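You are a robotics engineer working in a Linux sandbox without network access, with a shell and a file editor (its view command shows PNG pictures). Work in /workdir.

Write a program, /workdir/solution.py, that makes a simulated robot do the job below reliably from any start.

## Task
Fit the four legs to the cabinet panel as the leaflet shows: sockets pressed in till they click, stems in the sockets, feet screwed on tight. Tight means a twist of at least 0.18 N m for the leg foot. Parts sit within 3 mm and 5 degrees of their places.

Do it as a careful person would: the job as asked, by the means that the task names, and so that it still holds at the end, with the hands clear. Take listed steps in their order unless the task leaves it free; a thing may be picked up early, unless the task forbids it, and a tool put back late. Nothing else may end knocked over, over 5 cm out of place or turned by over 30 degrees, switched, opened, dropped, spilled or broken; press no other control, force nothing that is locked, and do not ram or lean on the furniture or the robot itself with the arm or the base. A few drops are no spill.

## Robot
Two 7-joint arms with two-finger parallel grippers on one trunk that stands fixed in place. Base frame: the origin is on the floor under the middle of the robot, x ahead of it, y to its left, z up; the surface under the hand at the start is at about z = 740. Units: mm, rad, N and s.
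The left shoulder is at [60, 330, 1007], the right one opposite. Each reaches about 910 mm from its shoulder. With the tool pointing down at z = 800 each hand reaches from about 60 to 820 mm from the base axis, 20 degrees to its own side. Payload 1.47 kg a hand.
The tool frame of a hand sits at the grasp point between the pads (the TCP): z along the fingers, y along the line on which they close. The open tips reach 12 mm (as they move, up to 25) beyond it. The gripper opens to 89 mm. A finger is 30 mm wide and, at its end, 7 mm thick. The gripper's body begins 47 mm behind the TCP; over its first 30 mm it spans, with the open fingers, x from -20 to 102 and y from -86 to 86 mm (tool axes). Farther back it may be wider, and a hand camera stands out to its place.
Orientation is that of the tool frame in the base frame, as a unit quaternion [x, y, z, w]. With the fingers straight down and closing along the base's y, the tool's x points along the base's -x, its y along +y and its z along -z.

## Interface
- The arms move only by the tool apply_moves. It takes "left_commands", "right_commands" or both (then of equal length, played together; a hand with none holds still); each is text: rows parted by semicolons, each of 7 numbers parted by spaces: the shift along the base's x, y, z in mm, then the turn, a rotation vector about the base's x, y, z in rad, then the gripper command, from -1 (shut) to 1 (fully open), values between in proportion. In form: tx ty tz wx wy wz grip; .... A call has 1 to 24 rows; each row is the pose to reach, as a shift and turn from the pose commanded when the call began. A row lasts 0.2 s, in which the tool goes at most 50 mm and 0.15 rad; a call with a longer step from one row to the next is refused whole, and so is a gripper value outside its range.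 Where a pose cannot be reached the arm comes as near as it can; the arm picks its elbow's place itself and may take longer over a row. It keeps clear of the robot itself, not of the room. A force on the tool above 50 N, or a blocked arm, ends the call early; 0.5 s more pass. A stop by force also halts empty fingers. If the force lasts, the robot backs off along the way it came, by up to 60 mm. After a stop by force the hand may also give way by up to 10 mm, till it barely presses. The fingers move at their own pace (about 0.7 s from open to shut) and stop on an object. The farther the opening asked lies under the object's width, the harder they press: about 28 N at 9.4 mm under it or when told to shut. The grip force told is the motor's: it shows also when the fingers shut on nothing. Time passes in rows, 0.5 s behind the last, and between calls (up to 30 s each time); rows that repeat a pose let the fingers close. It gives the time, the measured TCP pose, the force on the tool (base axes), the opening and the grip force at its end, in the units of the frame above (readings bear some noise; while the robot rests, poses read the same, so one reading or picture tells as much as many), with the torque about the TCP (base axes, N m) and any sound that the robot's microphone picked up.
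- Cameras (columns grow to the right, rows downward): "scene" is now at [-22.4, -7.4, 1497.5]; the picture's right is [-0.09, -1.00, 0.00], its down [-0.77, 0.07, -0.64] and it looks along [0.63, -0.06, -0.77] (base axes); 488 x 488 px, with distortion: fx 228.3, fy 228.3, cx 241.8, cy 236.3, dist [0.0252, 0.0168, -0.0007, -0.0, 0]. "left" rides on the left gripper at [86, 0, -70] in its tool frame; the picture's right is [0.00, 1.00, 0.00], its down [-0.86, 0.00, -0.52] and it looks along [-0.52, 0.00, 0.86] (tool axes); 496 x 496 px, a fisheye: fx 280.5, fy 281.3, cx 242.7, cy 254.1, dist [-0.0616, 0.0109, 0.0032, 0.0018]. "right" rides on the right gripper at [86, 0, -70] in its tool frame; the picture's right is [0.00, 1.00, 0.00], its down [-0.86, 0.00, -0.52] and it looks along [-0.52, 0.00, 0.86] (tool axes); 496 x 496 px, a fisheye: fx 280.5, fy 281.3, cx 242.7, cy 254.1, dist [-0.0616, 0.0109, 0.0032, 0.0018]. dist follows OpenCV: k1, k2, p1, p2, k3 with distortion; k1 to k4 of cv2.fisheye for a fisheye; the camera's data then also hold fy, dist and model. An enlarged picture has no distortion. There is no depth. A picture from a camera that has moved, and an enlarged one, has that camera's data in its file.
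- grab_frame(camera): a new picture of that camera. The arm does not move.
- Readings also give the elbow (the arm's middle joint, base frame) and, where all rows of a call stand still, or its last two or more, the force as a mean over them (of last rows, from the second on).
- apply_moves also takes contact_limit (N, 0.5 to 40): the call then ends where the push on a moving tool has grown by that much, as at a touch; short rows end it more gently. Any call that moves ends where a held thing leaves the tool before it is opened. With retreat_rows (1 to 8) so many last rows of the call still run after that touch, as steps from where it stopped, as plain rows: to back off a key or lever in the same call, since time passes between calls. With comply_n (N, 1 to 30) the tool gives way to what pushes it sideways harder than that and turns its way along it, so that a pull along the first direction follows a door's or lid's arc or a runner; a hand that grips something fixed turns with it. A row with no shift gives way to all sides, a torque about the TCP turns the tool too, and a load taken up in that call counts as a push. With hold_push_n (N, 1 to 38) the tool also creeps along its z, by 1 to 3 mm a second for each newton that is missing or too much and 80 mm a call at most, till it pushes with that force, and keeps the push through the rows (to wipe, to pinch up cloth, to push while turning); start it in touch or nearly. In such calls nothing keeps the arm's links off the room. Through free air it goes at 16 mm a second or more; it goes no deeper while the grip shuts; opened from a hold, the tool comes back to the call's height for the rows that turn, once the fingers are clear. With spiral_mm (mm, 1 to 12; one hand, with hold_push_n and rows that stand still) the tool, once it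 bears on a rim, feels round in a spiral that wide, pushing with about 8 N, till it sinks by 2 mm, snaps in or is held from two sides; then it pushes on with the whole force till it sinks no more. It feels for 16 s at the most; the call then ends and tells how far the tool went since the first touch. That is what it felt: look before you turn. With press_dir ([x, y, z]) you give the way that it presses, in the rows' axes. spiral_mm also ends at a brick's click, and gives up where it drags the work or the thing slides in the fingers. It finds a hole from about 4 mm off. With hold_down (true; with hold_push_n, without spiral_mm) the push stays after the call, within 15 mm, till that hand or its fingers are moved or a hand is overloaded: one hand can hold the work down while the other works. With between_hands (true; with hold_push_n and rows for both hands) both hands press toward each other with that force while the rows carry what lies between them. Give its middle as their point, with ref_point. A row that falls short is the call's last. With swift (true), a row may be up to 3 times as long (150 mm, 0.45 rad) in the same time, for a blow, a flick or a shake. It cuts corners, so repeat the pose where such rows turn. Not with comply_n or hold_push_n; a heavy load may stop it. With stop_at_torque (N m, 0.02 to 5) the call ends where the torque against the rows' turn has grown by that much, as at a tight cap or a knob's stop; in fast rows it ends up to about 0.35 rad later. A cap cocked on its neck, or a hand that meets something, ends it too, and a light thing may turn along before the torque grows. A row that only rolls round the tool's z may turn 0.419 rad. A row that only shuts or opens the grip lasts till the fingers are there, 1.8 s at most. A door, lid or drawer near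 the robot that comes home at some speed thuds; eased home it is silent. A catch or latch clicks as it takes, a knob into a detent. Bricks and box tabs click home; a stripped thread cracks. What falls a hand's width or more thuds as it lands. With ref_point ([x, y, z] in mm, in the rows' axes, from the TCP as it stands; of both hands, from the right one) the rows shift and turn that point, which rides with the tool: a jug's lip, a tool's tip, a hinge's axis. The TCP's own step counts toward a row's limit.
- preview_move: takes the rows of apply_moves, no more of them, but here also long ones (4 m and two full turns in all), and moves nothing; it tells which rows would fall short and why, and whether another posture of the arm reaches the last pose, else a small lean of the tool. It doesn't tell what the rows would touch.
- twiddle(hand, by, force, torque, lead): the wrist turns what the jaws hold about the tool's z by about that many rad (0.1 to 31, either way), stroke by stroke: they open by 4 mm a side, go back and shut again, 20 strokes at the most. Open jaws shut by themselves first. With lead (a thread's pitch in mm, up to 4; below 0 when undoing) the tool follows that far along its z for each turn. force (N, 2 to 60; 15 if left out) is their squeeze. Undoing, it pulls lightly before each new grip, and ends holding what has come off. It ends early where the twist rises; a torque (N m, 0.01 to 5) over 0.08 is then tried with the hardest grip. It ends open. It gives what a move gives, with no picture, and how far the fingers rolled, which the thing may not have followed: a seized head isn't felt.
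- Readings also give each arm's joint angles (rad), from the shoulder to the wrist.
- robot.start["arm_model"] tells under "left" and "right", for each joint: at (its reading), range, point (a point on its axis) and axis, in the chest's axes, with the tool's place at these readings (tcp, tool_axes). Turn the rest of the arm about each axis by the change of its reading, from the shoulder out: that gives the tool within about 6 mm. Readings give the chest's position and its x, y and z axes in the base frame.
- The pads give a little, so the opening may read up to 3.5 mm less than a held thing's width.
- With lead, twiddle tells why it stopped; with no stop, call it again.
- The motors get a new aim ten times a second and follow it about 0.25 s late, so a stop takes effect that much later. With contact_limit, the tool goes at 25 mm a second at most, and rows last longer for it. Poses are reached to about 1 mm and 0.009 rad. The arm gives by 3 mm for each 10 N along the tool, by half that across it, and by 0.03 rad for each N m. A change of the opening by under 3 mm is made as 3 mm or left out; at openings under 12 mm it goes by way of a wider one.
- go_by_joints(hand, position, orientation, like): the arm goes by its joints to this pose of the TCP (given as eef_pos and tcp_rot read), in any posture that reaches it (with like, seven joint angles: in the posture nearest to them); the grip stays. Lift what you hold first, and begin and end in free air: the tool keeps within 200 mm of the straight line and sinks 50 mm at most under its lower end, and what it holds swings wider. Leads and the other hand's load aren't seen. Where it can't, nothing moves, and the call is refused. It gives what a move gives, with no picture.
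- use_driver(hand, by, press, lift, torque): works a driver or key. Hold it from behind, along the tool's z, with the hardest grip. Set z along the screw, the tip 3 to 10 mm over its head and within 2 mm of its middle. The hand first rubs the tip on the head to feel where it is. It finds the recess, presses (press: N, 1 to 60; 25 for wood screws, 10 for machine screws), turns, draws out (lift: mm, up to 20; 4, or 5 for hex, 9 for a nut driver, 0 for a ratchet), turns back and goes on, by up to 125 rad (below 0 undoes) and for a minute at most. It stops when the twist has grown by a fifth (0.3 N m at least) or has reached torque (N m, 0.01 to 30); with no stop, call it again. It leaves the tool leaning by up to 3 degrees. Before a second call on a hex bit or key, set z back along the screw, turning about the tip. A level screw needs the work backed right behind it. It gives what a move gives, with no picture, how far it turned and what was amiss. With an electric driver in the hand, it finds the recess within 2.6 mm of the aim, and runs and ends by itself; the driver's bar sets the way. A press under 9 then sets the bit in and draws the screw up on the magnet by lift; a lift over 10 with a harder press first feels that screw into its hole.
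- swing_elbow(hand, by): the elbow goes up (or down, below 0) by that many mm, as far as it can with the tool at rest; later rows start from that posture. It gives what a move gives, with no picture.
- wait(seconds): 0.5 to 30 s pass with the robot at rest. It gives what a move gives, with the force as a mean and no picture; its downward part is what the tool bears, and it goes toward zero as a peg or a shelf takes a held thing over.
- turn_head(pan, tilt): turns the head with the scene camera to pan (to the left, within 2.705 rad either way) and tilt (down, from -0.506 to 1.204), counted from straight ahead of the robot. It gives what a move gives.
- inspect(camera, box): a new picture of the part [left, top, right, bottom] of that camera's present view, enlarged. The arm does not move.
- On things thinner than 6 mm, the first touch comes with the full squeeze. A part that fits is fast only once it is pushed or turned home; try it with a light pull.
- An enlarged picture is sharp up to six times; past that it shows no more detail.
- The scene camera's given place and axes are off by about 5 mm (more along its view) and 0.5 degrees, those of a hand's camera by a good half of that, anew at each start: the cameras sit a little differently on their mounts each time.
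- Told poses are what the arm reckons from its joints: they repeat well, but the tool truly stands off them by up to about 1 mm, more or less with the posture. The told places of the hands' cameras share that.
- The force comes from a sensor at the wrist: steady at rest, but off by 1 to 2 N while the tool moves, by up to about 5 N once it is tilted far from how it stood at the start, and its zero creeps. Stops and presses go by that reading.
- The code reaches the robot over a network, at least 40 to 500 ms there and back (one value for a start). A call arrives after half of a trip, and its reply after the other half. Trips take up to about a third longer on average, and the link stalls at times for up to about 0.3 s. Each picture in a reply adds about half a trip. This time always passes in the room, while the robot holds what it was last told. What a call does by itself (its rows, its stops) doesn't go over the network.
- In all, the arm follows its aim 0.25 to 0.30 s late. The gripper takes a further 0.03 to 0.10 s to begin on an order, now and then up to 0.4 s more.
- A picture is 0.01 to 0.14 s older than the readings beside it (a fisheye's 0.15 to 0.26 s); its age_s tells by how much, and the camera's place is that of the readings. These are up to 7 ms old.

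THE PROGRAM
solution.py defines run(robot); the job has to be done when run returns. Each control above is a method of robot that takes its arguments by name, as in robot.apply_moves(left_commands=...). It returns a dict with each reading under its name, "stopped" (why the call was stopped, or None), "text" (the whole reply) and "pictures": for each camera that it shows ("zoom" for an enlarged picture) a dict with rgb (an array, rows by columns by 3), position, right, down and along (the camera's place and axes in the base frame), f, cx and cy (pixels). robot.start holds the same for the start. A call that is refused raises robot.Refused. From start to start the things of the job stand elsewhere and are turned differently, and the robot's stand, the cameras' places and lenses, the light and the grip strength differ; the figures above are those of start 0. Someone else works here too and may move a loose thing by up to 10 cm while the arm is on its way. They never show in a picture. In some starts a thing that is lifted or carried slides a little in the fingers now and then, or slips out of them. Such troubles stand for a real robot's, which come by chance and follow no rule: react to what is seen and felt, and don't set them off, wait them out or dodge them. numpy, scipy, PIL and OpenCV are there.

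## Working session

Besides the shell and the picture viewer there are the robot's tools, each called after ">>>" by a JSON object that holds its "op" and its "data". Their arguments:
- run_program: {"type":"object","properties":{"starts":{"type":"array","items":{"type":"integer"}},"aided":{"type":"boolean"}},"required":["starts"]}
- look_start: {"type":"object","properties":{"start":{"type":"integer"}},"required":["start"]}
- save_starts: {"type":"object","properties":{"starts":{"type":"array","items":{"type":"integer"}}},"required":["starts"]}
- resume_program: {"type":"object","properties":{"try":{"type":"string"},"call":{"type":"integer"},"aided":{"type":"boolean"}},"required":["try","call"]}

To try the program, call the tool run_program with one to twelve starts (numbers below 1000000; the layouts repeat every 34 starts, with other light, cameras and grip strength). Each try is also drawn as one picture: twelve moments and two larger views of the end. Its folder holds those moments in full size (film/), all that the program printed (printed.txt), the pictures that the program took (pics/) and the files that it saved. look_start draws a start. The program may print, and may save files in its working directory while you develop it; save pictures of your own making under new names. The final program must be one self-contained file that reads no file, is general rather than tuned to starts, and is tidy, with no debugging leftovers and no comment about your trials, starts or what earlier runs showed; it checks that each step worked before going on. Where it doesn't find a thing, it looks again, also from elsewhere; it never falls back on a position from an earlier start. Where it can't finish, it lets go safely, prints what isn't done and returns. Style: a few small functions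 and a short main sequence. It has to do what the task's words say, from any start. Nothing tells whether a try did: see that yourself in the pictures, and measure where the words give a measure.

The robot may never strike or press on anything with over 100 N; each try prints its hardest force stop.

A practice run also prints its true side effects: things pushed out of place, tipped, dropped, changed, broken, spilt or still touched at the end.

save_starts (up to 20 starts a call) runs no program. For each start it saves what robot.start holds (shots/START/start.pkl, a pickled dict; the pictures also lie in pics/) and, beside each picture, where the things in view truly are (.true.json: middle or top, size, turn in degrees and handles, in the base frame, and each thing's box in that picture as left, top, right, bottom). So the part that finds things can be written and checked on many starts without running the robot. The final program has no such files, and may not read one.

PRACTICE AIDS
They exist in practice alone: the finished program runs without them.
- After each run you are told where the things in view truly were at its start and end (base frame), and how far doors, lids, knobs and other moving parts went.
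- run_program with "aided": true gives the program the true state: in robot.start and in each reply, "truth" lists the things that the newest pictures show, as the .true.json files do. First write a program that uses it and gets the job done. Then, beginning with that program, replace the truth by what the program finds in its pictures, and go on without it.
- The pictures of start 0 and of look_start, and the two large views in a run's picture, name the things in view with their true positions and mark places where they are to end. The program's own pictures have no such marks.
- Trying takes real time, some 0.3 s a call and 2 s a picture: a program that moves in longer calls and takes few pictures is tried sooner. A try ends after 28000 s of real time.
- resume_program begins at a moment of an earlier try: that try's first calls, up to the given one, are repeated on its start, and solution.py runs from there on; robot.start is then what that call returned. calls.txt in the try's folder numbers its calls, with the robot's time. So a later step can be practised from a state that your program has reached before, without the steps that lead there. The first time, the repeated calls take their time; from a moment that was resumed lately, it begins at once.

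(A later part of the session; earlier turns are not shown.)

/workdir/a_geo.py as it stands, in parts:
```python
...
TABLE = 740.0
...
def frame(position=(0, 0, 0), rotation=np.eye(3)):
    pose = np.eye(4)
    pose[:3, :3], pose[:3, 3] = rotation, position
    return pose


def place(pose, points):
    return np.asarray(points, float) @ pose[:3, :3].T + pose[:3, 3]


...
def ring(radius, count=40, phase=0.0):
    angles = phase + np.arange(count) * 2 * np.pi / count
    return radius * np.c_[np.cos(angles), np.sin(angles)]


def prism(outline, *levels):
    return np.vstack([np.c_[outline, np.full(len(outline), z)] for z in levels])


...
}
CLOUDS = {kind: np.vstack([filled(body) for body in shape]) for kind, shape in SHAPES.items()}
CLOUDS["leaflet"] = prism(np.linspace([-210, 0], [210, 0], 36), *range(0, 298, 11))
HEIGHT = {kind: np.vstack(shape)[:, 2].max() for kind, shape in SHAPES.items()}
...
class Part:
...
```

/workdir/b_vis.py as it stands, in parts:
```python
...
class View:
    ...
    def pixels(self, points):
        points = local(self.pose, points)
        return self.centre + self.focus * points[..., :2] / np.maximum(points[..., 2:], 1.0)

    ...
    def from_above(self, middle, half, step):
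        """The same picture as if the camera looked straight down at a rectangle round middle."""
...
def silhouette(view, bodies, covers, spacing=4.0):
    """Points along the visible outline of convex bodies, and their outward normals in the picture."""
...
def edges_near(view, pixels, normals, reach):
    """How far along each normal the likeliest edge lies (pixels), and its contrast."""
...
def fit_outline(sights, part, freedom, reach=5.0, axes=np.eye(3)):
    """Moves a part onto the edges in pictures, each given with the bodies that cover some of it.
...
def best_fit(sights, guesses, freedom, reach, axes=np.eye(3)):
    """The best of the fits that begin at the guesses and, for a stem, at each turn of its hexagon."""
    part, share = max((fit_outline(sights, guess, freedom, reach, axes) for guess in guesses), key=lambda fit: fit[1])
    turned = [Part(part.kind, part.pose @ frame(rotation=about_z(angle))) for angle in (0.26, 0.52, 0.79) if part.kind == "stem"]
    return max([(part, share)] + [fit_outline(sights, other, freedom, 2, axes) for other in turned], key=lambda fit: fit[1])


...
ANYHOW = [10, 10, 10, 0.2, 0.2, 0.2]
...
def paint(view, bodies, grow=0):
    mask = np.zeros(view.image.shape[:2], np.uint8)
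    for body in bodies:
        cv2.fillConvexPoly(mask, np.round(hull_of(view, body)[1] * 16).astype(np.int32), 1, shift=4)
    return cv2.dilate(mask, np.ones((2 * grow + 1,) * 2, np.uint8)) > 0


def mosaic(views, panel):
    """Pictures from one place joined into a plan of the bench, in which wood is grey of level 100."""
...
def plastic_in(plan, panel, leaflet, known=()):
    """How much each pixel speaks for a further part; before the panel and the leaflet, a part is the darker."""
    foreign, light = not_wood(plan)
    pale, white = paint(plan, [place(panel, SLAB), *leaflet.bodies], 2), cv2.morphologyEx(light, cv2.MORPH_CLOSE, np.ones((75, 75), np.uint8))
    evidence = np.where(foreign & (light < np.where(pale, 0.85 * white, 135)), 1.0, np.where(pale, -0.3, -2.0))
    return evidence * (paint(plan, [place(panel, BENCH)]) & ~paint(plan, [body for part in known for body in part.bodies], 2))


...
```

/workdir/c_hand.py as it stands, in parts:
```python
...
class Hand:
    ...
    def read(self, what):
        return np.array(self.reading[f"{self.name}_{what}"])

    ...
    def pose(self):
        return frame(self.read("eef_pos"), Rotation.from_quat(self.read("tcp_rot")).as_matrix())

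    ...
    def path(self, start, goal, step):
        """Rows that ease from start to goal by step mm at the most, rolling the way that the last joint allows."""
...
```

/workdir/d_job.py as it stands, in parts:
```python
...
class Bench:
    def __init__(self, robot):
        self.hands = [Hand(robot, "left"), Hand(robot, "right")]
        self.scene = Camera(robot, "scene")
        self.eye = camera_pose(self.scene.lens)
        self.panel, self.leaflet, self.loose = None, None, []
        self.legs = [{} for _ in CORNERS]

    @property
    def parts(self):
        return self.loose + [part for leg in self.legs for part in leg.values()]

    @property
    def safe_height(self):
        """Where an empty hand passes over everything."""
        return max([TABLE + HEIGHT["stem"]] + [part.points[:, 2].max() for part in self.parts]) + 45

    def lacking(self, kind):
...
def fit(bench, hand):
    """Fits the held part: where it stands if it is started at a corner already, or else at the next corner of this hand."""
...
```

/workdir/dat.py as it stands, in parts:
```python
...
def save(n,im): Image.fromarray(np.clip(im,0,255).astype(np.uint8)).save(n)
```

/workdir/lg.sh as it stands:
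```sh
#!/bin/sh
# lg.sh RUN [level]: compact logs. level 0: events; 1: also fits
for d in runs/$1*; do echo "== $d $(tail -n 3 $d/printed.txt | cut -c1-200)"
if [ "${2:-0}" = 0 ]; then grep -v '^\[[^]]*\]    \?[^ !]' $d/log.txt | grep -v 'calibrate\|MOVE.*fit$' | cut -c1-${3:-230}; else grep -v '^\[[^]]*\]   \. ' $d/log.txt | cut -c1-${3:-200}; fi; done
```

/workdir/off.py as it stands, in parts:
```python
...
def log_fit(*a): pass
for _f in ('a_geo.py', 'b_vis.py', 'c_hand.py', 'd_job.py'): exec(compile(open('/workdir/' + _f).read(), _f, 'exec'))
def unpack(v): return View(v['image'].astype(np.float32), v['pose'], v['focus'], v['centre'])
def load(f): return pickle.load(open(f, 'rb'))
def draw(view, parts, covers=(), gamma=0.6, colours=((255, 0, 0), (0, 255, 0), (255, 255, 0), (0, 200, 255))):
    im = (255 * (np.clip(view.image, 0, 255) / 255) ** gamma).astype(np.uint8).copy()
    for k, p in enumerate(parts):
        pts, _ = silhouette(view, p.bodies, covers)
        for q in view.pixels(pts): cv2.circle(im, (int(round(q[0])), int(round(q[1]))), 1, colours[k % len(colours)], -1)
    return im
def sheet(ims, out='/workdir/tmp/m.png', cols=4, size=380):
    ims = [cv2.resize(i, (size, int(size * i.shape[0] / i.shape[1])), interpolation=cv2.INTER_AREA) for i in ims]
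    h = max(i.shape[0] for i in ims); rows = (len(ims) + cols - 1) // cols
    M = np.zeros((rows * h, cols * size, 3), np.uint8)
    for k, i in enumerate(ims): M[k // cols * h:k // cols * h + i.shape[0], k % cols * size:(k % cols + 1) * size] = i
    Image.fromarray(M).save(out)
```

View /workdir/tmp/m.png

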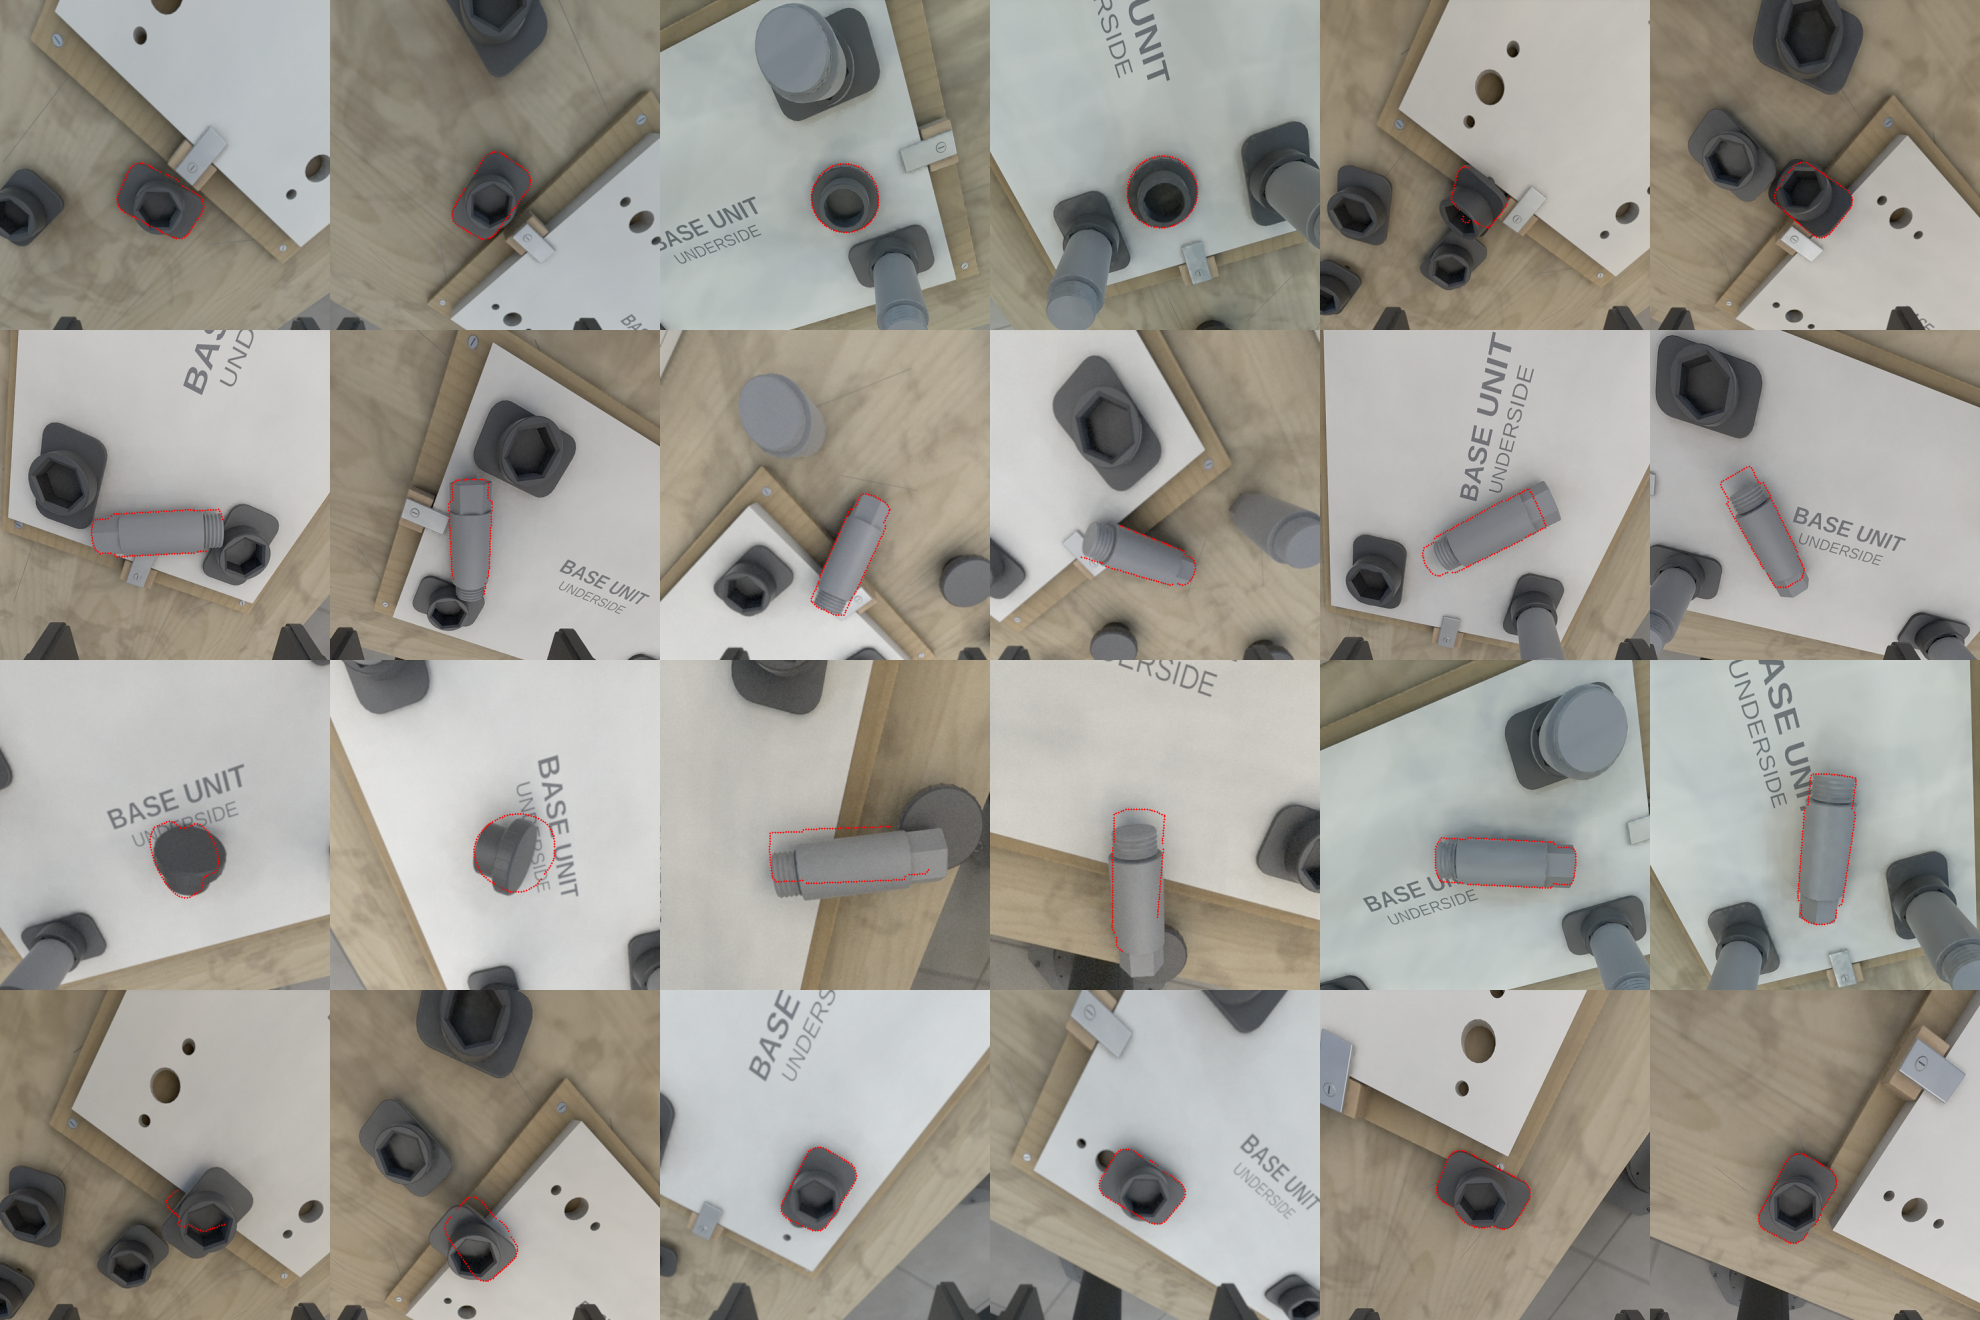

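```bash
cd /workdir && cat > tmp/v5.py <<'E'
import sys; sys.path.insert(0,'/workdir')
from off import *
def profile(files, kind, mk, rs, cond=lambda p:True):
    acc=np.zeros(len(rs)); n=0
    for f in files:
        d=load(f); p=Part(kind,d['seen'])
        if not cond(p): continue
        for v,c in d['sights']:
            v=unpack(v); n+=1
            for i,r in enumerate(rs):
                pts,nr=silhouette(v,[place(p.pose,mk(r))],[])
                miss,con=edges_near(v,v.pixels(pts),nr,2.5)
                acc[i]+=np.mean((np.abs(miss)<0.8)&(con>0.06))
    print(kind,n,' '.join(f'{r:.1f}:{a/n:.2f}' for r,a in zip(rs,acc)))
fs=sorted(glob.glob('/workdir/runs/021*/d*_loose_socket.pkl'))[:30]
for z in (35,33.5): profile(fs,'socket',lambda r:prism(ring(r,6,np.pi/6),z),np.arange(15,21,0.4),lambda p:p.upright)
profile(fs,'socket',lambda r:prism(ring(r),35),np.arange(19,22.5,0.4),lambda p:p.upright)
fs=sorted(glob.glob('/workdir/runs/021*/d*_examine_foot.pkl'))
profile(fs,'foot',lambda r:prism(ring(r),0),np.arange(12,20,0.4),lambda p:p.pose[2,2]<-0.99)
fs=sorted(glob.glob('/workdir/runs/021*/d*_loose_foot.pkl'))[:30]
profile(fs,'foot',lambda r:prism(ring(r),30),np.arange(22,27,0.4),lambda p:p.upright)
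d=load(fs[0]); print(d['sights'][0][0]['image'].shape)
E
python3 tmp/v5.py; ./lg.sh 021_start13 0 250 | grep -v "Trying\|no foot" | head -30;  ./lg.sh 021_start7 0 250 | grep -v "Trying\|no foot" | head -40; ./lg.sh 021_start12 0 250 | grep -v "Trying\|no foot" | head -40
```

```text
socket 30 15.0:0.24 15.4:0.46 15.8:0.48 16.2:0.23 16.6:0.20 17.0:0.36 17.4:0.26 17.8:0.05 18.2:0.07 18.6:0.61 19.0:0.81 19.4:0.25 19.8:0.03 20.2:0.09 20.6:0.13
socket 30 15.0:0.24 15.4:0.18 15.8:0.12 16.2:0.61 16.6:0.82 17.0:0.12 17.4:0.05 17.8:0.27 18.2:0.35 18.6:0.17 19.0:0.26 19.4:0.21 19.8:0.37 20.2:0.35 20.6:0.12
socket 30 19.0:0.07 19.4:0.03 19.8:0.31 20.2:0.73 20.6:0.37 21.0:0.44 21.4:0.25 21.8:0.13 22.2:0.16
foot 10 12.0:0.25 12.4:0.21 12.8:0.15 13.2:0.08 13.6:0.13 14.0:0.36 14.4:0.62 14.8:0.50 15.2:0.26 15.6:0.10 16.0:0.06 16.4:0.03 16.8:0.07 17.2:0.23 17.6:0.50 18.0:0.46 18.4:0.31 18.8:0.27 19.2:0.29 19.6:0.26
foot 29 22.0:0.02 22.4:0.02 22.8:0.02 23.2:0.02 23.6:0.02 24.0:0.03 24.4:0.35 24.8:0.53 25.2:0.24 25.6:0.20 26.0:0.18 26.4:0.24 26.8:0.17
(496, 496, 3)
Not done: a foot could not be brought to its place. Still to fit: 0 x socket, 0 x stem, 1 x foot
[36 76s] SURVEY 1 loose 12 all 12  | truly astray: 
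[102 236s] MOVE left socket [589.3 299.9 757.5] relay
[144 325s] SURVEY 16 loose 8 all 12  | truly astray: 
[153 348s] TEST DROP stem [ 588.1 -222.5  909.8] 14 25
[156 352s] TROUBLE test drop
[162 359s] SURVEY 18 loose 8 all 12 ste [ 560 -360  790] t0 2903/0.96; ste [ 574 -329  757] t90 1787/0.89; ste [ 655 -250  757] t90 2084/0.94; ste [ 785 -316  757] t90 1841/0.89 | truly astray: [('ste', [654.0, -250.0, 757.0], 90), ('ste', [574.0, -3
[171 380s] EXAMINE 19 stem [ 560.1 -360.   790. ] moved [-0.1 -0.4 -0. ] tilt 0 -> 0.4 share 0.99 err [ 0.1 -1.  -0. ] true tilt 0
[179 396s] EXAMINE 20 stem [ 574.5 -329.6  757.3] moved [ 0.6 -0.7  0.3] tilt 90 -> 90.4 share 0.92 err [ 0.5 -0.6  0.3] true tilt 90
[187 412s] EXAMINE 21 stem [ 654.6 -250.   757.6] moved [ 0.  -0.2  0.6] tilt 90 -> 90.2 share 0.90 err [0.6 0.  0.6] true tilt 90
[197 429s] EXAMINE 22 stem [ 786.  -316.6  757.2] moved [ 0.6 -0.3  0.2] tilt 90 -> 90.0 share 0.99 err [ 0.  -0.6  0.2] true tilt 90
[217 468s] MOVE right stem [ 574.5 -329.6  757.3] relay
[251 540s] MOVE right stem [ 654.6 -250.   757.6] relay
[260 563s] TEST DROP stem [ 614.9 -279.4  809.3] 26 26
[263 568s] TROUBLE test drop
[275 584s] SURVEY 37 loose 6 all 12  | truly astray: [('ste', [786.0, -316.0, 757.0], 90)]
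[287 614s] TROUBLE the stem has slid in the fingers
[298 634s] SURVEY 42 loose 6 all 12  | truly astray: [('ste', [786.0, -316.0, 757.0], 90)]
[318 675s] MOVE right stem [ 786.  -316.6  757.2] relay
[329 701s]   ! play 5  r [610.5, -336.2, 820.4] ypr [  75.4   80.6 -179.5] roll -2.41 F [0.2, -1.0, 0.0] M [-0.09, 0.02, 0.1] gap 33.1 27.3 ['the right wrist leant on something, up to 5 N']
[331 705s]   ! play 1  r [613.9, -336.8, 818.9] ypr [ 68.6  80.9 173.6] roll -2.42 F [0.3, -1.3, -0.1] M [-0.02, 0.0, 0.1] gap 56.0 0.0 ['the right wrist leant on something, up to 11 N', 'hardest press of base, trunk or arm so far: 37 N']
[332 706s]   ! play 6  r [611.8, -341.8, 818.6] ypr [ 68.7  80.9 173.6] roll -2.41 F [0.3, -1.0, 0.4] M [-0.08, 0.02, 0.1] gap 56.3 0.0 ['the right wrist leant on something, up to 30 N', 'hardest press of base, trunk or arm so far: 37 N', 'stopped in
[332 706s] TROUBLE the right hand was stopped: stopped in row 3 (right hand): the arm was blocked; the commanded pose is now the measured one
[333 708s]   ! play 5  r [611.8, -340.3, 976.0] ypr [ 69.   81.  173.8] roll -2.25 F [0.0, -1.1, -0.2] M [-0.01, 0.0, 0.05] gap 56.0 0.0 ['the right wrist leant on something, up to 6 N', 'hardest press of base, trunk or arm so far: 37 N']
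[334 711s]   ! swing r [199.9, -619.5, 1030.7] ypr [-126.     0.1   -0.1] roll -2.04 F [0.4, -1.0, 0.1] M [0.16, 0.07, 0.02] gap 56.3 0.2 ['hardest press of base, trunk or arm so far: 37 N']
[337 711s] SURVEY 50 loose 5 all 12 foo [ 523 -456  755] t0 2190/1.00 | truly astray: 
[337 711s] MOVE right stem [ 618.4 -320.1  790. ] relay
[338 719s]   ! swing r [618.5, -320.8, 959.9] ypr [-178.7   -0.1    0.1] roll -0.00 F [0.5, -1.2, 0.3] M [0.19, 0.08, 0.01] gap 56.3 0.2 ['hardest press of base, trunk or arm so far: 37 N']
[339 721s]   ! play 3  r [618.9, -319.7, 911.2] ypr [-178.2    0.2    0.1] roll -0.01 F [0.6, -0.9, 0.6] M [0.14, 0.1, 0.02] gap 88.7 0.0 ['hardest press of base, trunk or arm so far: 37 N']
[342 726s]   ! play 6  r [620.3, -321.3, 865.3] ypr [-176.6   -0.3   -0.4] roll -0.05 F [0.7, -0.9, 0.4] M [0.14, 0.11, 0.02] gap 56.0 0.0 ['hardest press of base, trunk or arm so far: 37 N']
Not done: a foot could not be brought to its place. Still to fit: 0 x socket, 0 x stem, 2 x foot
[37 72s] SURVEY 1 loose 12 all 12  | truly astray: 
[68 155s] TEST DROP socket [541.9 168.4 805.7] 22 29
[71 159s] TROUBLE test drop
[78 168s] SURVEY 6 loose 11 all 12 soc [557 206 759] t38 996/0.82 | truly astray: [('soc', [556.0, 206.0, 759.0], 35)]
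[87 188s] EXAMINE 7 socket [555.1 205.8 758.9] moved [-1.9 -0.4 -0.4] tilt 38 -> 34.4 share 0.93 err [-0.9 -0.2 -0.1] true tilt 35
[95 207s] TEST DROP socket [539.6  97.3 837.2] 18 20
[98 211s] TROUBLE test drop
[105 220s] SURVEY 9 loose 11 all 12 soc [528 123 788] t0 1779/0.72 | truly astray: [('soc', [556.0, 206.0, 759.0], 35)]
[114 239s] EXAMINE 10 socket [528.1 123.5 787.6] moved [-0.3  0.2  0.1] tilt 0 -> 0.2 share 0.85 err [-0.9 -0.5  0.6] true tilt 0
[135 283s] MOVE left socket [654.4 211.6 757.5] relay
[172 364s] MOVE left socket [555.1 205.8 758.9] relay
[217 461s] SURVEY 24 loose 8 all 12  | truly astray: 
[226 483s] TEST DROP stem [527.3 -55.5 841.4] 13 30
[229 487s] TROUBLE test drop
[236 496s] SURVEY 26 loose 8 all 12 ste [618 -91 787] t90 1959/0.80 | truly astray: [('ste', [618.0, -91.0, 787.0], 90)]
[245 517s] EXAMINE 27 stem [618.1 -90.8 786.7] moved [ 0.3  0.4 -0.3] tilt 90 -> 89.3 share 0.90 err [ 0.1  0.2 -0.3] true tilt 90
[245 517s] MOVE right stem [618.1 -90.8 786.7] relay
[253 539s] TEST DROP stem [614.2 -89.5 839.8] 20 20
[256 543s] TROUBLE test drop
[268 562s] SURVEY 31 loose 8 all 12 ste [613 -66 820] t0 3656/0.98 | truly astray: 
[277 583s] EXAMINE 32 stem [612.9 -65.3 820.3] moved [-0.3  0.5  0.3] tilt 0 -> 0.0 share 0.95 err [-1.1 -0.3  0.3] true tilt 0
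[341 712s] MOVE right stem [ 808.7 -295.5  790. ] relay
[381 790s] SURVEY 53 loose 4 all 12  | truly astray: 
[391 815s] TEST DROP foot [ 687.2 -232.9  910.5] 25 30
[394 819s] TROUBLE test drop
[400 826s] SURVEY 55 loose 3 all 11  | truly astray: [('foo', [905.0, -688.0, 755.0], 180)]
[502 1072s] MOVE right foot [ 780.  -392.3  755. ] relay
[523 1121s] TEST DROP foot [ 600.2 -300.4  855.8] 10 40
[524 1122s]   ! play 3  r [594.1, -259.3, 909.5] ypr [-176.4    0.1    0.1] roll 0.07 F [0.5, 1.0, -0.4] M [-0.14, 0.05, -0.01] gap 80.0 0.1 ['heard: thud']
[526 1125s] TROUBLE test drop
[532 1132s] SURVEY 67 loose 1 all 11 foo [ 601 -386  755] t180 1554/1.00 | truly astray: [('foo', [905.0, -688.0, 755.0], 180), ('foo', [603.0, -386.0, 755.0], 180)]
[541 1150s] EXAMINE 68 foot [ 602.2 -385.3  754.4] moved [ 1.3  0.4 -0.6] tilt 180 -> 177.2 share 0.92 err [-0.8  0.7 -0.6] true tilt 180
[546 1157s] SURVEY 69 loose 1 all 11  | truly astray: [('foo', [905.0, -688.0, 755.0], 180), ('foo', [603.0, -386.0, 755.0], 180)]
[549 1157s] SURVEY 70 loose 1 all 11  | truly astray: [('foo', [905.0, -688.0, 755.0], 180), ('foo', [603.0, -386.0, 755.0], 180)]
[552 1157s] SURVEY 71 loose 1 all 11  | truly astray: [('foo', [905.0, -688.0, 755.0], 180), ('foo', [603.0, -386.0, 755.0], 180)]
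[555 1157s] SURVEY 72 loose 1 all 11  | truly astray: [('foo', [905.0, -688.0, 755.0], 180), ('foo', [603.0, -386.0, 755.0], 180)]
[558 1157s] SURVEY 73 loose 1 all 11  | truly astray: [('foo', [905.0, -688.0, 755.0], 180), ('foo', [603.0, -386.0, 755.0], 180)]
[561 1157s] SURVEY 74 loose 1 all 11  | truly astray: [('foo', [905.0, -688.0, 755.0], 180), ('foo', [603.0, -386.0, 755.0], 180)]
[564 1157s] SURVEY 75 loose 1 all 11  | truly astray: [('foo', [905.0, -688.0, 755.0], 180), ('foo', [603.0, -386.0, 755.0], 180)]
Not done: a foot could not be brought to its place. Still to fit: 0 x socket, 0 x stem, 1 x foot
[37 68s] SURVEY 1 loose 12 all 12  | truly astray: 
[47 109s] TEST DROP socket [ 690.9 -188.   837.9] 37 37
[50 113s] TROUBLE test drop
[54 117s] REFUSED swing
[58 121s] SURVEY 3 loose 12 all 12 soc [ 682 -179  788] t0 1804/0.69 | truly astray: [('soc', [689.0, -181.0, 787.0], 0)]
[67 144s] EXAMINE 4 socket [ 688.9 -179.   787.5] moved [ 7.1 -0.1 -0. ] tilt 0 -> 0.9 share 0.98 err [-0.1  2.   0.5] true tilt 0
[75 159s] TEST DROP socket [ 690.2 -183.1  810.3] 5 9
[78 163s] TROUBLE test drop
[85 170s] SURVEY 6 loose 12 all 12 soc [ 666 -192  788] t0 1443/0.62 | truly astray: [('soc', [674.0, -194.0, 787.0], 0)]
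[94 192s] EXAMINE 7 socket [ 674.  -192.5  787.2] moved [ 7.6 -0.1 -0.3] tilt 0 -> 0.6 share 0.88 err [0.  1.5 0.2] true tilt 0
[161 320s] MOVE left socket [517.1 392.  757.5] relay
[168 333s] TROUBLE the grip missed the socket
[175 340s] SURVEY 18 loose 9 all 12 soc [611 390 758] t0 3120/1.00 | truly astray: 
[184 359s] EXAMINE 19 socket [614.6 389.7 757.7] moved [ 3.6 -0.4  0.2] tilt 0 -> 0.2 share 0.97 err [-0.4 -0.3  0.7] true tilt 0
[184 359s] MOVE left socket [614.6 389.7 757.7] relay
[226 436s] SURVEY 25 loose 8 all 12  | truly astray: 
[255 489s] TEST DROP stem [ 622.4 -285.2  909.7] 14 25
[256 490s]   ! play 3  r [596.9, -254.6, 917.3] ypr [-170.7    0.    -0.1] roll 0.03 F [-0.2, -0.4, -1.0] M [0.04, -0.03, -0.01] gap 79.6 0.2 ['heard: thud']
[258 492s] TROUBLE test drop
[264 499s] SURVEY 31 loose 7 all 12 ste [ 533 -363  757] t90 1470/0.83 | truly astray: [('ste', [532.0, -363.0, 757.0], 90)]
[273 515s] EXAMINE 32 stem [ 532.1 -361.8  757.5] moved [-0.6  1.   0.5] tilt 90 -> 89.4 share 0.95 err [0.1 1.2 0.5] true tilt 90
[292 549s] MOVE right stem [ 774.2 -457.   790. ] relay
[325 610s] MOVE right stem [ 532.1 -361.8  757.5] relay
[333 628s] TEST DROP stem [ 537.7 -259.3  910.4] 12 30
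[334 629s]   ! play 3  r [548.7, -214.5, 967.5] ypr [158.6  31.   18.2] roll 1.33 F [0.2, -0.7, -1.4] M [-0.03, -0.06, 0.04] gap 79.6 0.0 ['heard: thud, thud']
[336 631s] TROUBLE test drop
[342 639s] SURVEY 45 loose 5 all 12 ste [ 727 -307  757] t90 2010/0.88 | truly astray: [('ste', [725.0, -309.0, 757.0], 90)]
[351 656s] EXAMINE 46 stem [ 724.8 -307.4  757.5] moved [-2.  -0.   0.5] tilt 90 -> 89.3 share 1.00 err [-0.2  1.6  0.5] true tilt 90
[351 656s] MOVE right stem [ 724.8 -307.4  757.5] relay
[393 735s] SURVEY 53 loose 4 all 12  | truly astray: 
[402 752s] TEST DROP foot [ 449.8 -238.4  794.8] 3 38
[405 756s] TROUBLE test drop
[412 764s] SURVEY 55 loose 4 all 12 foo [ 450 -237  755] t0 1853/0.97 | truly astray: 
[421 780s] EXAMINE 56 foot [ 448.8 -235.2  755.7] moved [-1.6  1.6  0.7] tilt 0 -> 1.4 share 0.99 err [-0.2  1.8  0.7] true tilt 0
[536 1038s] TEST DROP foot [ 542.9 -234.5  910.3] 27 32
[537 1039s]   ! play 3  r [540.8, -195.5, 954.1] ypr [-164.7    0.2    0. ] roll 0.02 F [-0.3, -0.8, -1.1] M [0.11, -0.04, 0.01] gap 79.6 0.0 ['heard: thud']
[539 1041s] TROUBLE test drop
[545 1047s] SURVEY 66 loose 2 all 12 foo [ 563 -443  755] t180 1727/1.00 | truly astray: [('foo', [560.0, -444.0, 755.0], 180)]
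[554 1064s] EXAMINE 67 foot [ 560.6 -442.6  755. ] moved [-2.4  0.6 -0. ] tilt 180 -> 179.5 share 0.97 err [ 0.6  1.4 -0. ] true tilt 180
```

```bash
cd /workdir && ls runs/021_start7/pics | tail -3; python3 - <<'E'
from PIL import Image
import glob
f=sorted(glob.glob('/workdir/runs/021_start7/pics/*scene*.png'))[-1]
im=Image.open(f); print(f,im.size); im.resize((1300,1300),Image.LANCZOS).save('/workdir/tmp/m.png')
E
```

```text
622_zoom.png
623_scene.json
623_scene.png
/workdir/runs/021_start7/pics/623_scene.png (488, 488)
```

View /workdir/tmp/m.png

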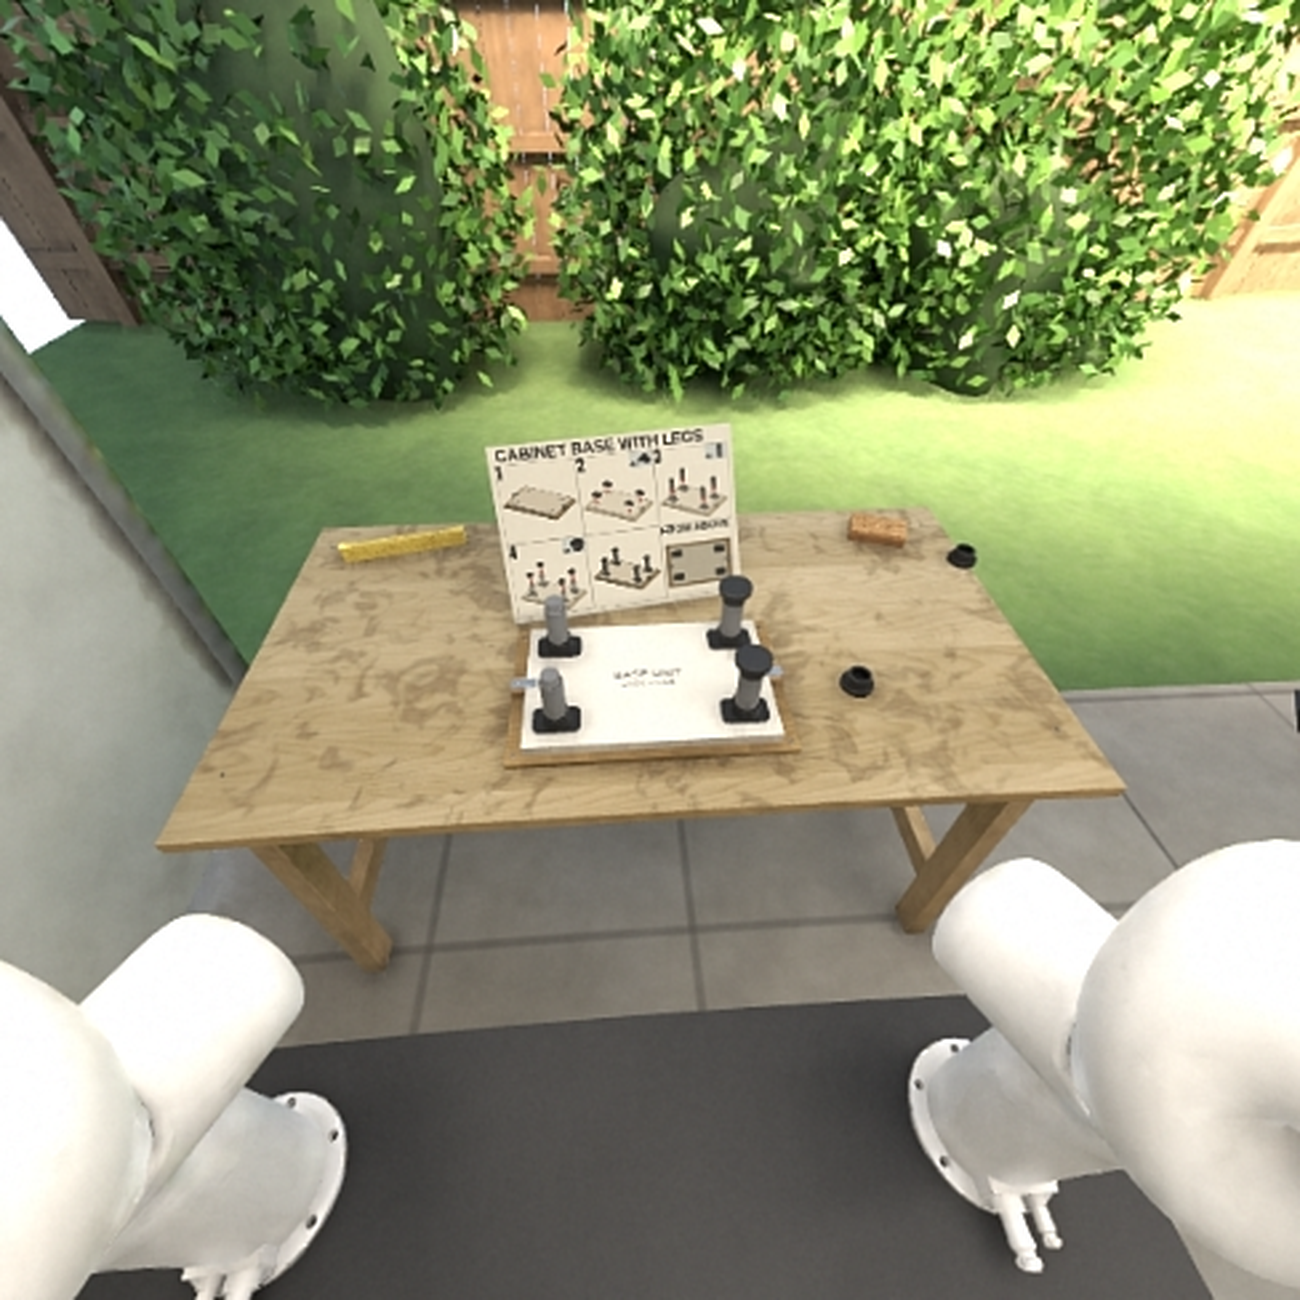

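```bash
cd /workdir && cp a_geo.py b_vis.py c_hand.py d_job.py old/ 2>/dev/null; mkdir -p old/v2 && mv old/[a-d]_*.py old/v2/ && python3 - <<'E'
s=open('a_geo.py').read()
s=s.replace('''CLOUDS = {kind''','''MOUTHS = {"socket": prism(ring(18.85, 6, np.pi / 6), 35), "foot": prism(ring(14.5), 0)}
CLOUDS = {kind''',1)
s=s.replace('''    @property
    def bodies(self):''','''    @classmethod
    def about(cls, kind, middle, axes):
        return cls(kind, frame(middle - axes[:, 2] * HEIGHT[kind] / 2, axes))

    @property
    def bodies(self):''',1)
open('a_geo.py','w').write(s)
s=open('b_vis.py').read()
s+='''

def likely_poses(plans, kind, middle):
    """Poses near a point in which a part covers most of the evidence in plans from several sides, the best two of each tilt."""
    plans = [plan.from_above(middle, (151, 151), 2.0) for plan in plans]
    spots = np.mgrid[-60:61:3, -60:61:3, TABLE + 12:TABLE + 150:4].reshape(3, -1).T + middle * [1, 1, 0]
    pixels = [tuple(plan.pixels(spots).round().astype(int).clip(0, 150).T[::-1]) for plan in plans]
    likely = []
    for tilt in (0, 20, 40, 65, 90, 115, 140, 160, 180):
        matches = []
        for yaw, spin in product(range(0, 360, 15), (0, 45, 90, 135) if kind == "socket" and tilt % 180 else (0,)):
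            axes = Rotation.from_euler("ZXZ", [yaw, tilt, spin], degrees=True).as_matrix()
            stencils = [paint(plan, Part.about(kind, middle, axes).bodies)[35:-35, 35:-35].astype(np.float32) for plan in plans]
            gains = sum(cv2.filter2D(plan.image, -1, stencil)[at] for plan, stencil, at in zip(plans, stencils, pixels))
            matches.append((gains.max(), Part.about(kind, spots[gains.argmax()], axes)))
        likely += sorted(matches, key=lambda match: -match[0])[:3]
    return [part for _, part in sorted(likely, key=lambda match: -match[0])]


def mouth_shows(sights, part):
    """How well the pictures bear out the mouth of a part's bore, from -0.3 to 0.7; nothing where it faces away."""
    found = []
    for view, covers in sights if part.kind in MOUTHS else ():
        mouth = place(part.pose, MOUTHS[part.kind])
        facing, sight = mouth.mean(0) - part.middle, view.pose[:3, 3] - part.middle
        points, normals = silhouette(view, [mouth], covers)
        if facing @ sight > 0.3 * np.linalg.norm(facing) * np.linalg.norm(sight) and len(points):
            miss, contrast = edges_near(view, view.pixels(points), normals, 3)
            found += list((np.abs(miss) < 1.5) & (contrast > 0.06))
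    return np.mean(found) - 0.3 if found else 0


def pose_from(sights, plans, kind, middle, guesses):
    """The pose of a part near a point that best explains the edges and the evidence of several views; its score and its share."""
    def rated(part, share):
        gain = sum(plan.image[paint(plan, part.bodies)].sum() for plan in plans)
        return max(gain, 1) * share ** 2 * (1 + mouth_shows(sights, part)), share, part

    guesses = guesses + likely_poses(plans, kind, likely_poses(plans, kind, middle)[0].middle)
    best = max((rated(*fit_outline(sights, guess, ANYHOW, 6)) for guess in guesses), key=lambda fit: fit[0])[2]
    ends = [best, Part.about(kind, best.middle, best.pose[:3, :3] * [1, -1, -1])]
    return max((rated(*best_fit(sights, [end], ANYHOW, 4)) for end in ends), key=lambda fit: fit[0])
'''
open('b_vis.py','w').write(s)
E
cat > tmp/v6.py <<'E'
import sys; sys.path.insert(0,'/workdir')
from off import *
from multiprocessing import Pool
cv2.setNumThreads(1)
def one(f):
    d=load(f); kind=d['kind']; before=Part(kind,d['before']); panel=d['panel']; leaflet=Part('leaflet',d['leaflet'])
    others=[Part(k,p) for k,p,s in d['loose']]+[Part(k,p) for leg in d['legs'] for k,p in leg.items()]
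    sights=[(unpack(v),c) for v,c in d['sights']]
    t0=time.process_time()
    plans=[]
    for i,(v,c) in enumerate(sights):
        plan=mosaic([v],panel) if i==0 else unpack(d['plan'])
        plan.image=(plastic_in(plan,panel,leaflet,others)*~paint(plan,c[:7],2)).astype(np.float32)
        plans.append(plan)
    score,share,p=pose_from(sights,plans,kind,before.middle,[])
    ts=[t for t in d['truth'] if kind in t['name'] and 'leaflet' not in t['name']]
    if not ts: return f+' no truth',None
    t=min(ts,key=lambda t:np.linalg.norm(before.middle-t['centre']))
    tl=np.degrees(np.arccos(np.clip(p.pose[2,2],-1,1))); e=np.linalg.norm(p.middle-t['centre'])
    bad=e>3.5 or abs(tl-t['tilt'])>6
    return f"{'BAD' if bad else '   '} {f[18:]:38s} far {np.linalg.norm(before.middle-t['centre']):.0f} err {e:.1f} tilt {tl:.0f}/{t['tilt']} share {share:.2f} mouth {mouth_shows(sights,p):.2f} score {score:.0f} {time.process_time()-t0:.0f}s",([draw(v,[p],c) for v,c in sights]+[np.dstack([np.clip(q.from_above(before.middle,(151,151),1).image*80+170,0,255).astype(np.uint8)]*3) for q in plans] if bad else None)
fs=[]; seen=set()
for f in sorted(glob.glob('/workdir/runs/021*/d*_examine_*')):
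    d=load(f); key=(f[:27],tuple((d['before'][:3,3]/4).round()))
    if key not in seen: seen.add(key); fs.append(f)
with Pool(2) as p: R=p.map(one,fs,1)
print('\n'.join(r[0] for r in R))
ims=[i for r in R if r[1] and ' far ' in r[0] and float(r[0].split(' far ')[1].split()[0])<50 for i in r[1]]
if ims: sheet(ims[:40],cols=8,size=245)
E
time OMP_NUM_THREADS=1 python3 tmp/v6.py
```

```text
    start0/d007_examine_socket.pkl         far 1 err 0.7 tilt 1/0 share 0.83 mouth 0.63 score 7210 8s
    start0/d010_examine_socket.pkl         far 1 err 0.4 tilt 1/2 share 0.87 mouth 0.62 score 7897 7s
    start0/d025_examine_stem.pkl           far 9 err 2.0 tilt 0/0 share 0.99 mouth 0.00 score 3908 4s
    start0/d030_examine_stem.pkl           far 1 err 0.8 tilt 89/90 share 0.97 mouth 0.00 score 4981 4s
    start0/d033_examine_stem.pkl           far 1 err 1.0 tilt 0/0 share 1.00 mouth 0.00 score 4487 4s
    start0/d057_examine_foot.pkl           far 1 err 0.3 tilt 69/69 share 0.99 mouth 0.00 score 2393 3s
    start0/d064_examine_foot.pkl           far 1 err 1.5 tilt 3/0 share 0.91 mouth 0.00 score 2291 3s
    start0/d067_examine_foot.pkl           far 0 err 1.3 tilt 179/180 share 0.98 mouth 0.70 score 3875 3s
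    start12/d004_examine_socket.pkl        far 8 err 2.0 tilt 1/0 share 0.98 mouth 0.68 score 10487 7s
    start12/d007_examine_socket.pkl        far 8 err 1.5 tilt 1/0 share 0.88 mouth 0.70 score 8560 7s
    start12/d019_examine_socket.pkl        far 4 err 0.9 tilt 0/0 share 0.97 mouth 0.69 score 6482 6s
    start12/d032_examine_stem.pkl          far 1 err 1.3 tilt 89/90 share 0.95 mouth 0.00 score 4542 4s
    start12/d046_examine_stem.pkl          far 2 err 1.7 tilt 89/90 share 1.00 mouth 0.00 score 5079 4s
    start12/d056_examine_foot.pkl          far 1 err 1.9 tilt 1/0 share 0.98 mouth 0.00 score 2638 3s
    start12/d067_examine_foot.pkl          far 3 err 1.6 tilt 179/180 share 0.95 mouth 0.70 score 3396 2s
    start13/d019_examine_stem.pkl          far 1 err 1.0 tilt 1/0 share 0.97 mouth 0.00 score 3053 4s
    start13/d020_examine_stem.pkl          far 0 err 0.8 tilt 90/90 share 0.92 mouth 0.00 score 3859 4s
    start13/d021_examine_stem.pkl          far 1 err 0.9 tilt 90/90 share 0.90 mouth 0.00 score 4203 4s
    start13/d022_examine_stem.pkl          far 1 err 0.6 tilt 90/90 share 1.00 mouth 0.00 score 5111 3s
    start13/d058_examine_foot.pkl          far 1 err 0.9 tilt 0/0 share 0.90 mouth 0.00 score 2143 2s
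    start13/d061_examine_foot.pkl          far 1 err 0.6 tilt 1/0 share 0.97 mouth 0.00 score 7776 3s
    start13/d076_examine_foot.pkl          far 1 err 1.2 tilt 179/180 share 0.98 mouth 0.70 score 3358 3s
    start14/d007_examine_socket.pkl        far 1 err 0.5 tilt 0/0 share 0.96 mouth 0.67 score 6190 7s
    start14/d010_examine_socket.pkl        far 1 err 1.1 tilt 1/0 share 0.94 mouth 0.69 score 6060 7s
BAD start14/d040_examine_stem.pkl          far 262 err 372.2 tilt 89/0 share 0.21 mouth 0.00 score 0 3s
BAD start14/d042_examine_stem.pkl          far 356 err 228.3 tilt 21/0 share 0.49 mouth 0.00 score 782 3s
BAD start14/d047_examine_stem.pkl          far 294 err 326.5 tilt 146/0 share 0.44 mouth 0.00 score 32 3s
BAD start14/d050_examine_stem.pkl          far 305 err 362.3 tilt 92/0 share 0.36 mouth 0.00 score 0 3s
BAD start14/d053_examine_stem.pkl          far 266 err 353.8 tilt 1/0 share 0.22 mouth 0.00 score 0 3s
BAD start14/d062_examine_stem.pkl          far 272 err 314.8 tilt 16/0 share 0.31 mouth 0.00 score 0 3s
    start15/d010_examine_socket.pkl        far 8 err 1.9 tilt 1/0 share 0.79 mouth 0.51 score 6128 7s
BAD start15/d018_examine_socket.pkl        far 19 err 39.9 tilt 43/0 share 0.36 mouth 0.00 score 140 7s
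BAD start15/d020_examine_socket.pkl        far 2 err 8.6 tilt 19/0 share 0.60 mouth 0.19 score 2509 7s
    start17/d007_examine_socket.pkl        far 1 err 1.1 tilt 0/0 share 0.97 mouth 0.70 score 6762 7s
    start17/d010_examine_socket.pkl        far 10 err 1.4 tilt 3/3 share 0.97 mouth 0.68 score 10480 7s
BAD start17/d029_examine_stem.pkl          far 39 err 10.9 tilt 88/88 share 0.55 mouth 0.00 score 1548 4s
BAD start17/d043_examine_stem.pkl          far 37 err 8.5 tilt 87/88 share 0.59 mouth 0.00 score 1735 4s
    start2/d004_examine_socket.pkl         far 2 err 0.9 tilt 6/6 share 0.94 mouth 0.63 score 6209 7s
    start2/d010_examine_socket.pkl         far 1 err 0.9 tilt 0/0 share 0.91 mouth 0.68 score 8149 7s
    start2/d026_examine_socket.pkl         far 2 err 0.5 tilt 6/6 share 1.00 mouth 0.62 score 6858 7s
BAD start2/d033_examine_stem.pkl           far 2 err 12.1 tilt 86/90 share 0.36 mouth 0.00 score 817 3s
    start2/d036_examine_stem.pkl           far 22 err 0.8 tilt 68/68 share 0.92 mouth 0.00 score 5132 4s
    start2/d050_examine_stem.pkl           far 1 err 1.2 tilt 180/180 share 0.78 mouth 0.00 score 3525 4s
BAD start2/d053_examine_stem.pkl           far 23 err 31.7 tilt 140/90 share 0.33 mouth 0.00 score 241 4s
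    start2/d062_examine_stem.pkl           far 0 err 1.0 tilt 89/90 share 0.81 mouth 0.00 score 4385 3s
    start2/d065_examine_stem.pkl           far 30 err 0.6 tilt 89/90 share 0.84 mouth 0.00 score 4838 4s
BAD start2/d067_examine_stem.pkl           far 0 err 89.0 tilt 38/90 share 0.21 mouth 0.00 score 156 4s
BAD start2/d089_examine_foot.pkl           far 3 err 6.3 tilt 41/65 share 0.48 mouth 0.00 score 966 4s
BAD start2/d091_examine_foot.pkl           far 14 err 6.6 tilt 34/65 share 0.48 mouth 0.00 score 1026 4s
BAD start2/d093_examine_foot.pkl           far 8 err 8.5 tilt 126/65 share 0.47 mouth 0.06 score 947 4s
BAD start2/d095_examine_foot.pkl           far 6 err 33.3 tilt 155/65 share 0.33 mouth -0.01 score 289 4s
BAD start2/d097_examine_foot.pkl           far 8 err 9.6 tilt 140/65 share 0.45 mouth 0.09 score 906 4s
BAD start2/d101_examine_foot.pkl           far 7 err 33.7 tilt 42/65 share 0.33 mouth 0.00 score 302 4s
BAD start2/d103_examine_foot.pkl           far 8 err 26.9 tilt 64/65 share 0.32 mouth 0.00 score 150 4s
    start3/d004_examine_socket.pkl         far 46 err 1.0 tilt 1/0 share 0.86 mouth 0.56 score 7758 8s
    start3/d006_examine_socket.pkl         far 3 err 0.8 tilt 1/0 share 0.96 mouth 0.60 score 9303 8s
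    start3/d009_examine_socket.pkl         far 1 err 0.5 tilt 1/0 share 0.88 mouth 0.62 score 5611 8s
    start3/d010_examine_socket.pkl         far 16 err 1.6 tilt 40/41 share 0.95 mouth 0.43 score 5805 8s
    start3/d019_examine_socket.pkl         far 17 err 1.1 tilt 40/41 share 0.94 mouth 0.51 score 6037 8s
    start3/d023_examine_socket.pkl         far 2 err 0.8 tilt 0/0 share 0.94 mouth 0.64 score 6296 8s
BAD start3/d025_examine_socket.pkl         far 19 err 69.3 tilt 69/41 share 0.43 mouth 0.00 score 47 8s
BAD start3/d032_examine_socket.pkl         far 18 err 16.4 tilt 171/41 share 0.69 mouth 0.00 score 634 8s
BAD start3/d033_examine_socket.pkl         far 16 err 91.1 tilt 14/41 share 0.60 mouth 0.00 score 89 8s
    start3/d038_examine_socket.pkl         far 20 err 0.9 tilt 40/41 share 0.96 mouth 0.51 score 889 8s
    start4/d004_examine_socket.pkl         far 2 err 1.1 tilt 1/0 share 0.96 mouth 0.66 score 6109 8s
    start4/d007_examine_socket.pkl         far 1 err 0.4 tilt 1/0 share 0.90 mouth 0.61 score 8301 7s
    start4/d025_examine_stem.pkl           far 0 err 0.8 tilt 0/0 share 0.99 mouth 0.00 score 3747 4s
    start4/d040_examine_stem.pkl           far 0 err 0.7 tilt 89/90 share 0.94 mouth 0.00 score 3545 4s
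BAD start4/d044_examine_stem.pkl           far 33 err 13.5 tilt 107/90 share 0.62 mouth 0.00 score 2313 4s
BAD start4/d055_examine_foot.pkl           far 1 err 20.8 tilt 146/180 share 0.38 mouth 0.10 score 554 3s
    start4/d070_examine_foot.pkl           far 0 err 1.5 tilt 179/180 share 0.96 mouth 0.70 score 5990 4s
BAD start4/d071_examine_foot.pkl           far 30 err 15.9 tilt 65/180 share 0.39 mouth 0.00 score 501 3s
    start6/d002_examine_socket.pkl         far 10 err 0.9 tilt 0/0 share 0.95 mouth 0.62 score 6585 8s
    start6/d005_examine_socket.pkl         far 1 err 1.0 tilt 1/0 share 1.00 mouth 0.61 score 6701 7s
    start6/d008_examine_socket.pkl         far 3 err 0.7 tilt 4/4 share 0.99 mouth 0.70 score 10835 7s
    start6/d011_examine_socket.pkl         far 6 err 0.4 tilt 6/7 share 0.88 mouth 0.69 score 8084 7s
    start7/d007_examine_socket.pkl         far 1 err 0.9 tilt 34/35 share 0.93 mouth 0.52 score 5390 8s
    start7/d010_examine_socket.pkl         far 1 err 1.2 tilt 0/0 share 0.85 mouth 0.63 score 7242 7s
BAD start7/d027_examine_stem.pkl           far 0 err 111.5 tilt 61/90 share 0.24 mouth 0.00 score 57 5s
    start7/d032_examine_stem.pkl           far 1 err 1.1 tilt 0/0 share 0.94 mouth 0.00 score 5176 4s
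BAD start7/d068_examine_foot.pkl           far 2 err 1.9 tilt 164/180 share 0.92 mouth 0.25 score 2202 3s
BAD start8/d004_examine_socket.pkl         far 28 err 5.1 tilt 66/0 share 0.42 mouth 0.70 score 17 8s
    start8/d006_examine_socket.pkl         far 3 err 1.2 tilt 1/0 share 0.98 mouth 0.66 score 6378 7s
    start8/d012_examine_socket.pkl         far 3 err 1.3 tilt 0/0 share 0.93 mouth 0.70 score 5668 7s
    start8/d017_examine_socket.pkl         far 2 err 0.5 tilt 1/0 share 0.99 mouth 0.61 score 9467 7s
real	3m45.358s
user	7m21.819s
sys	0m2.409s
```

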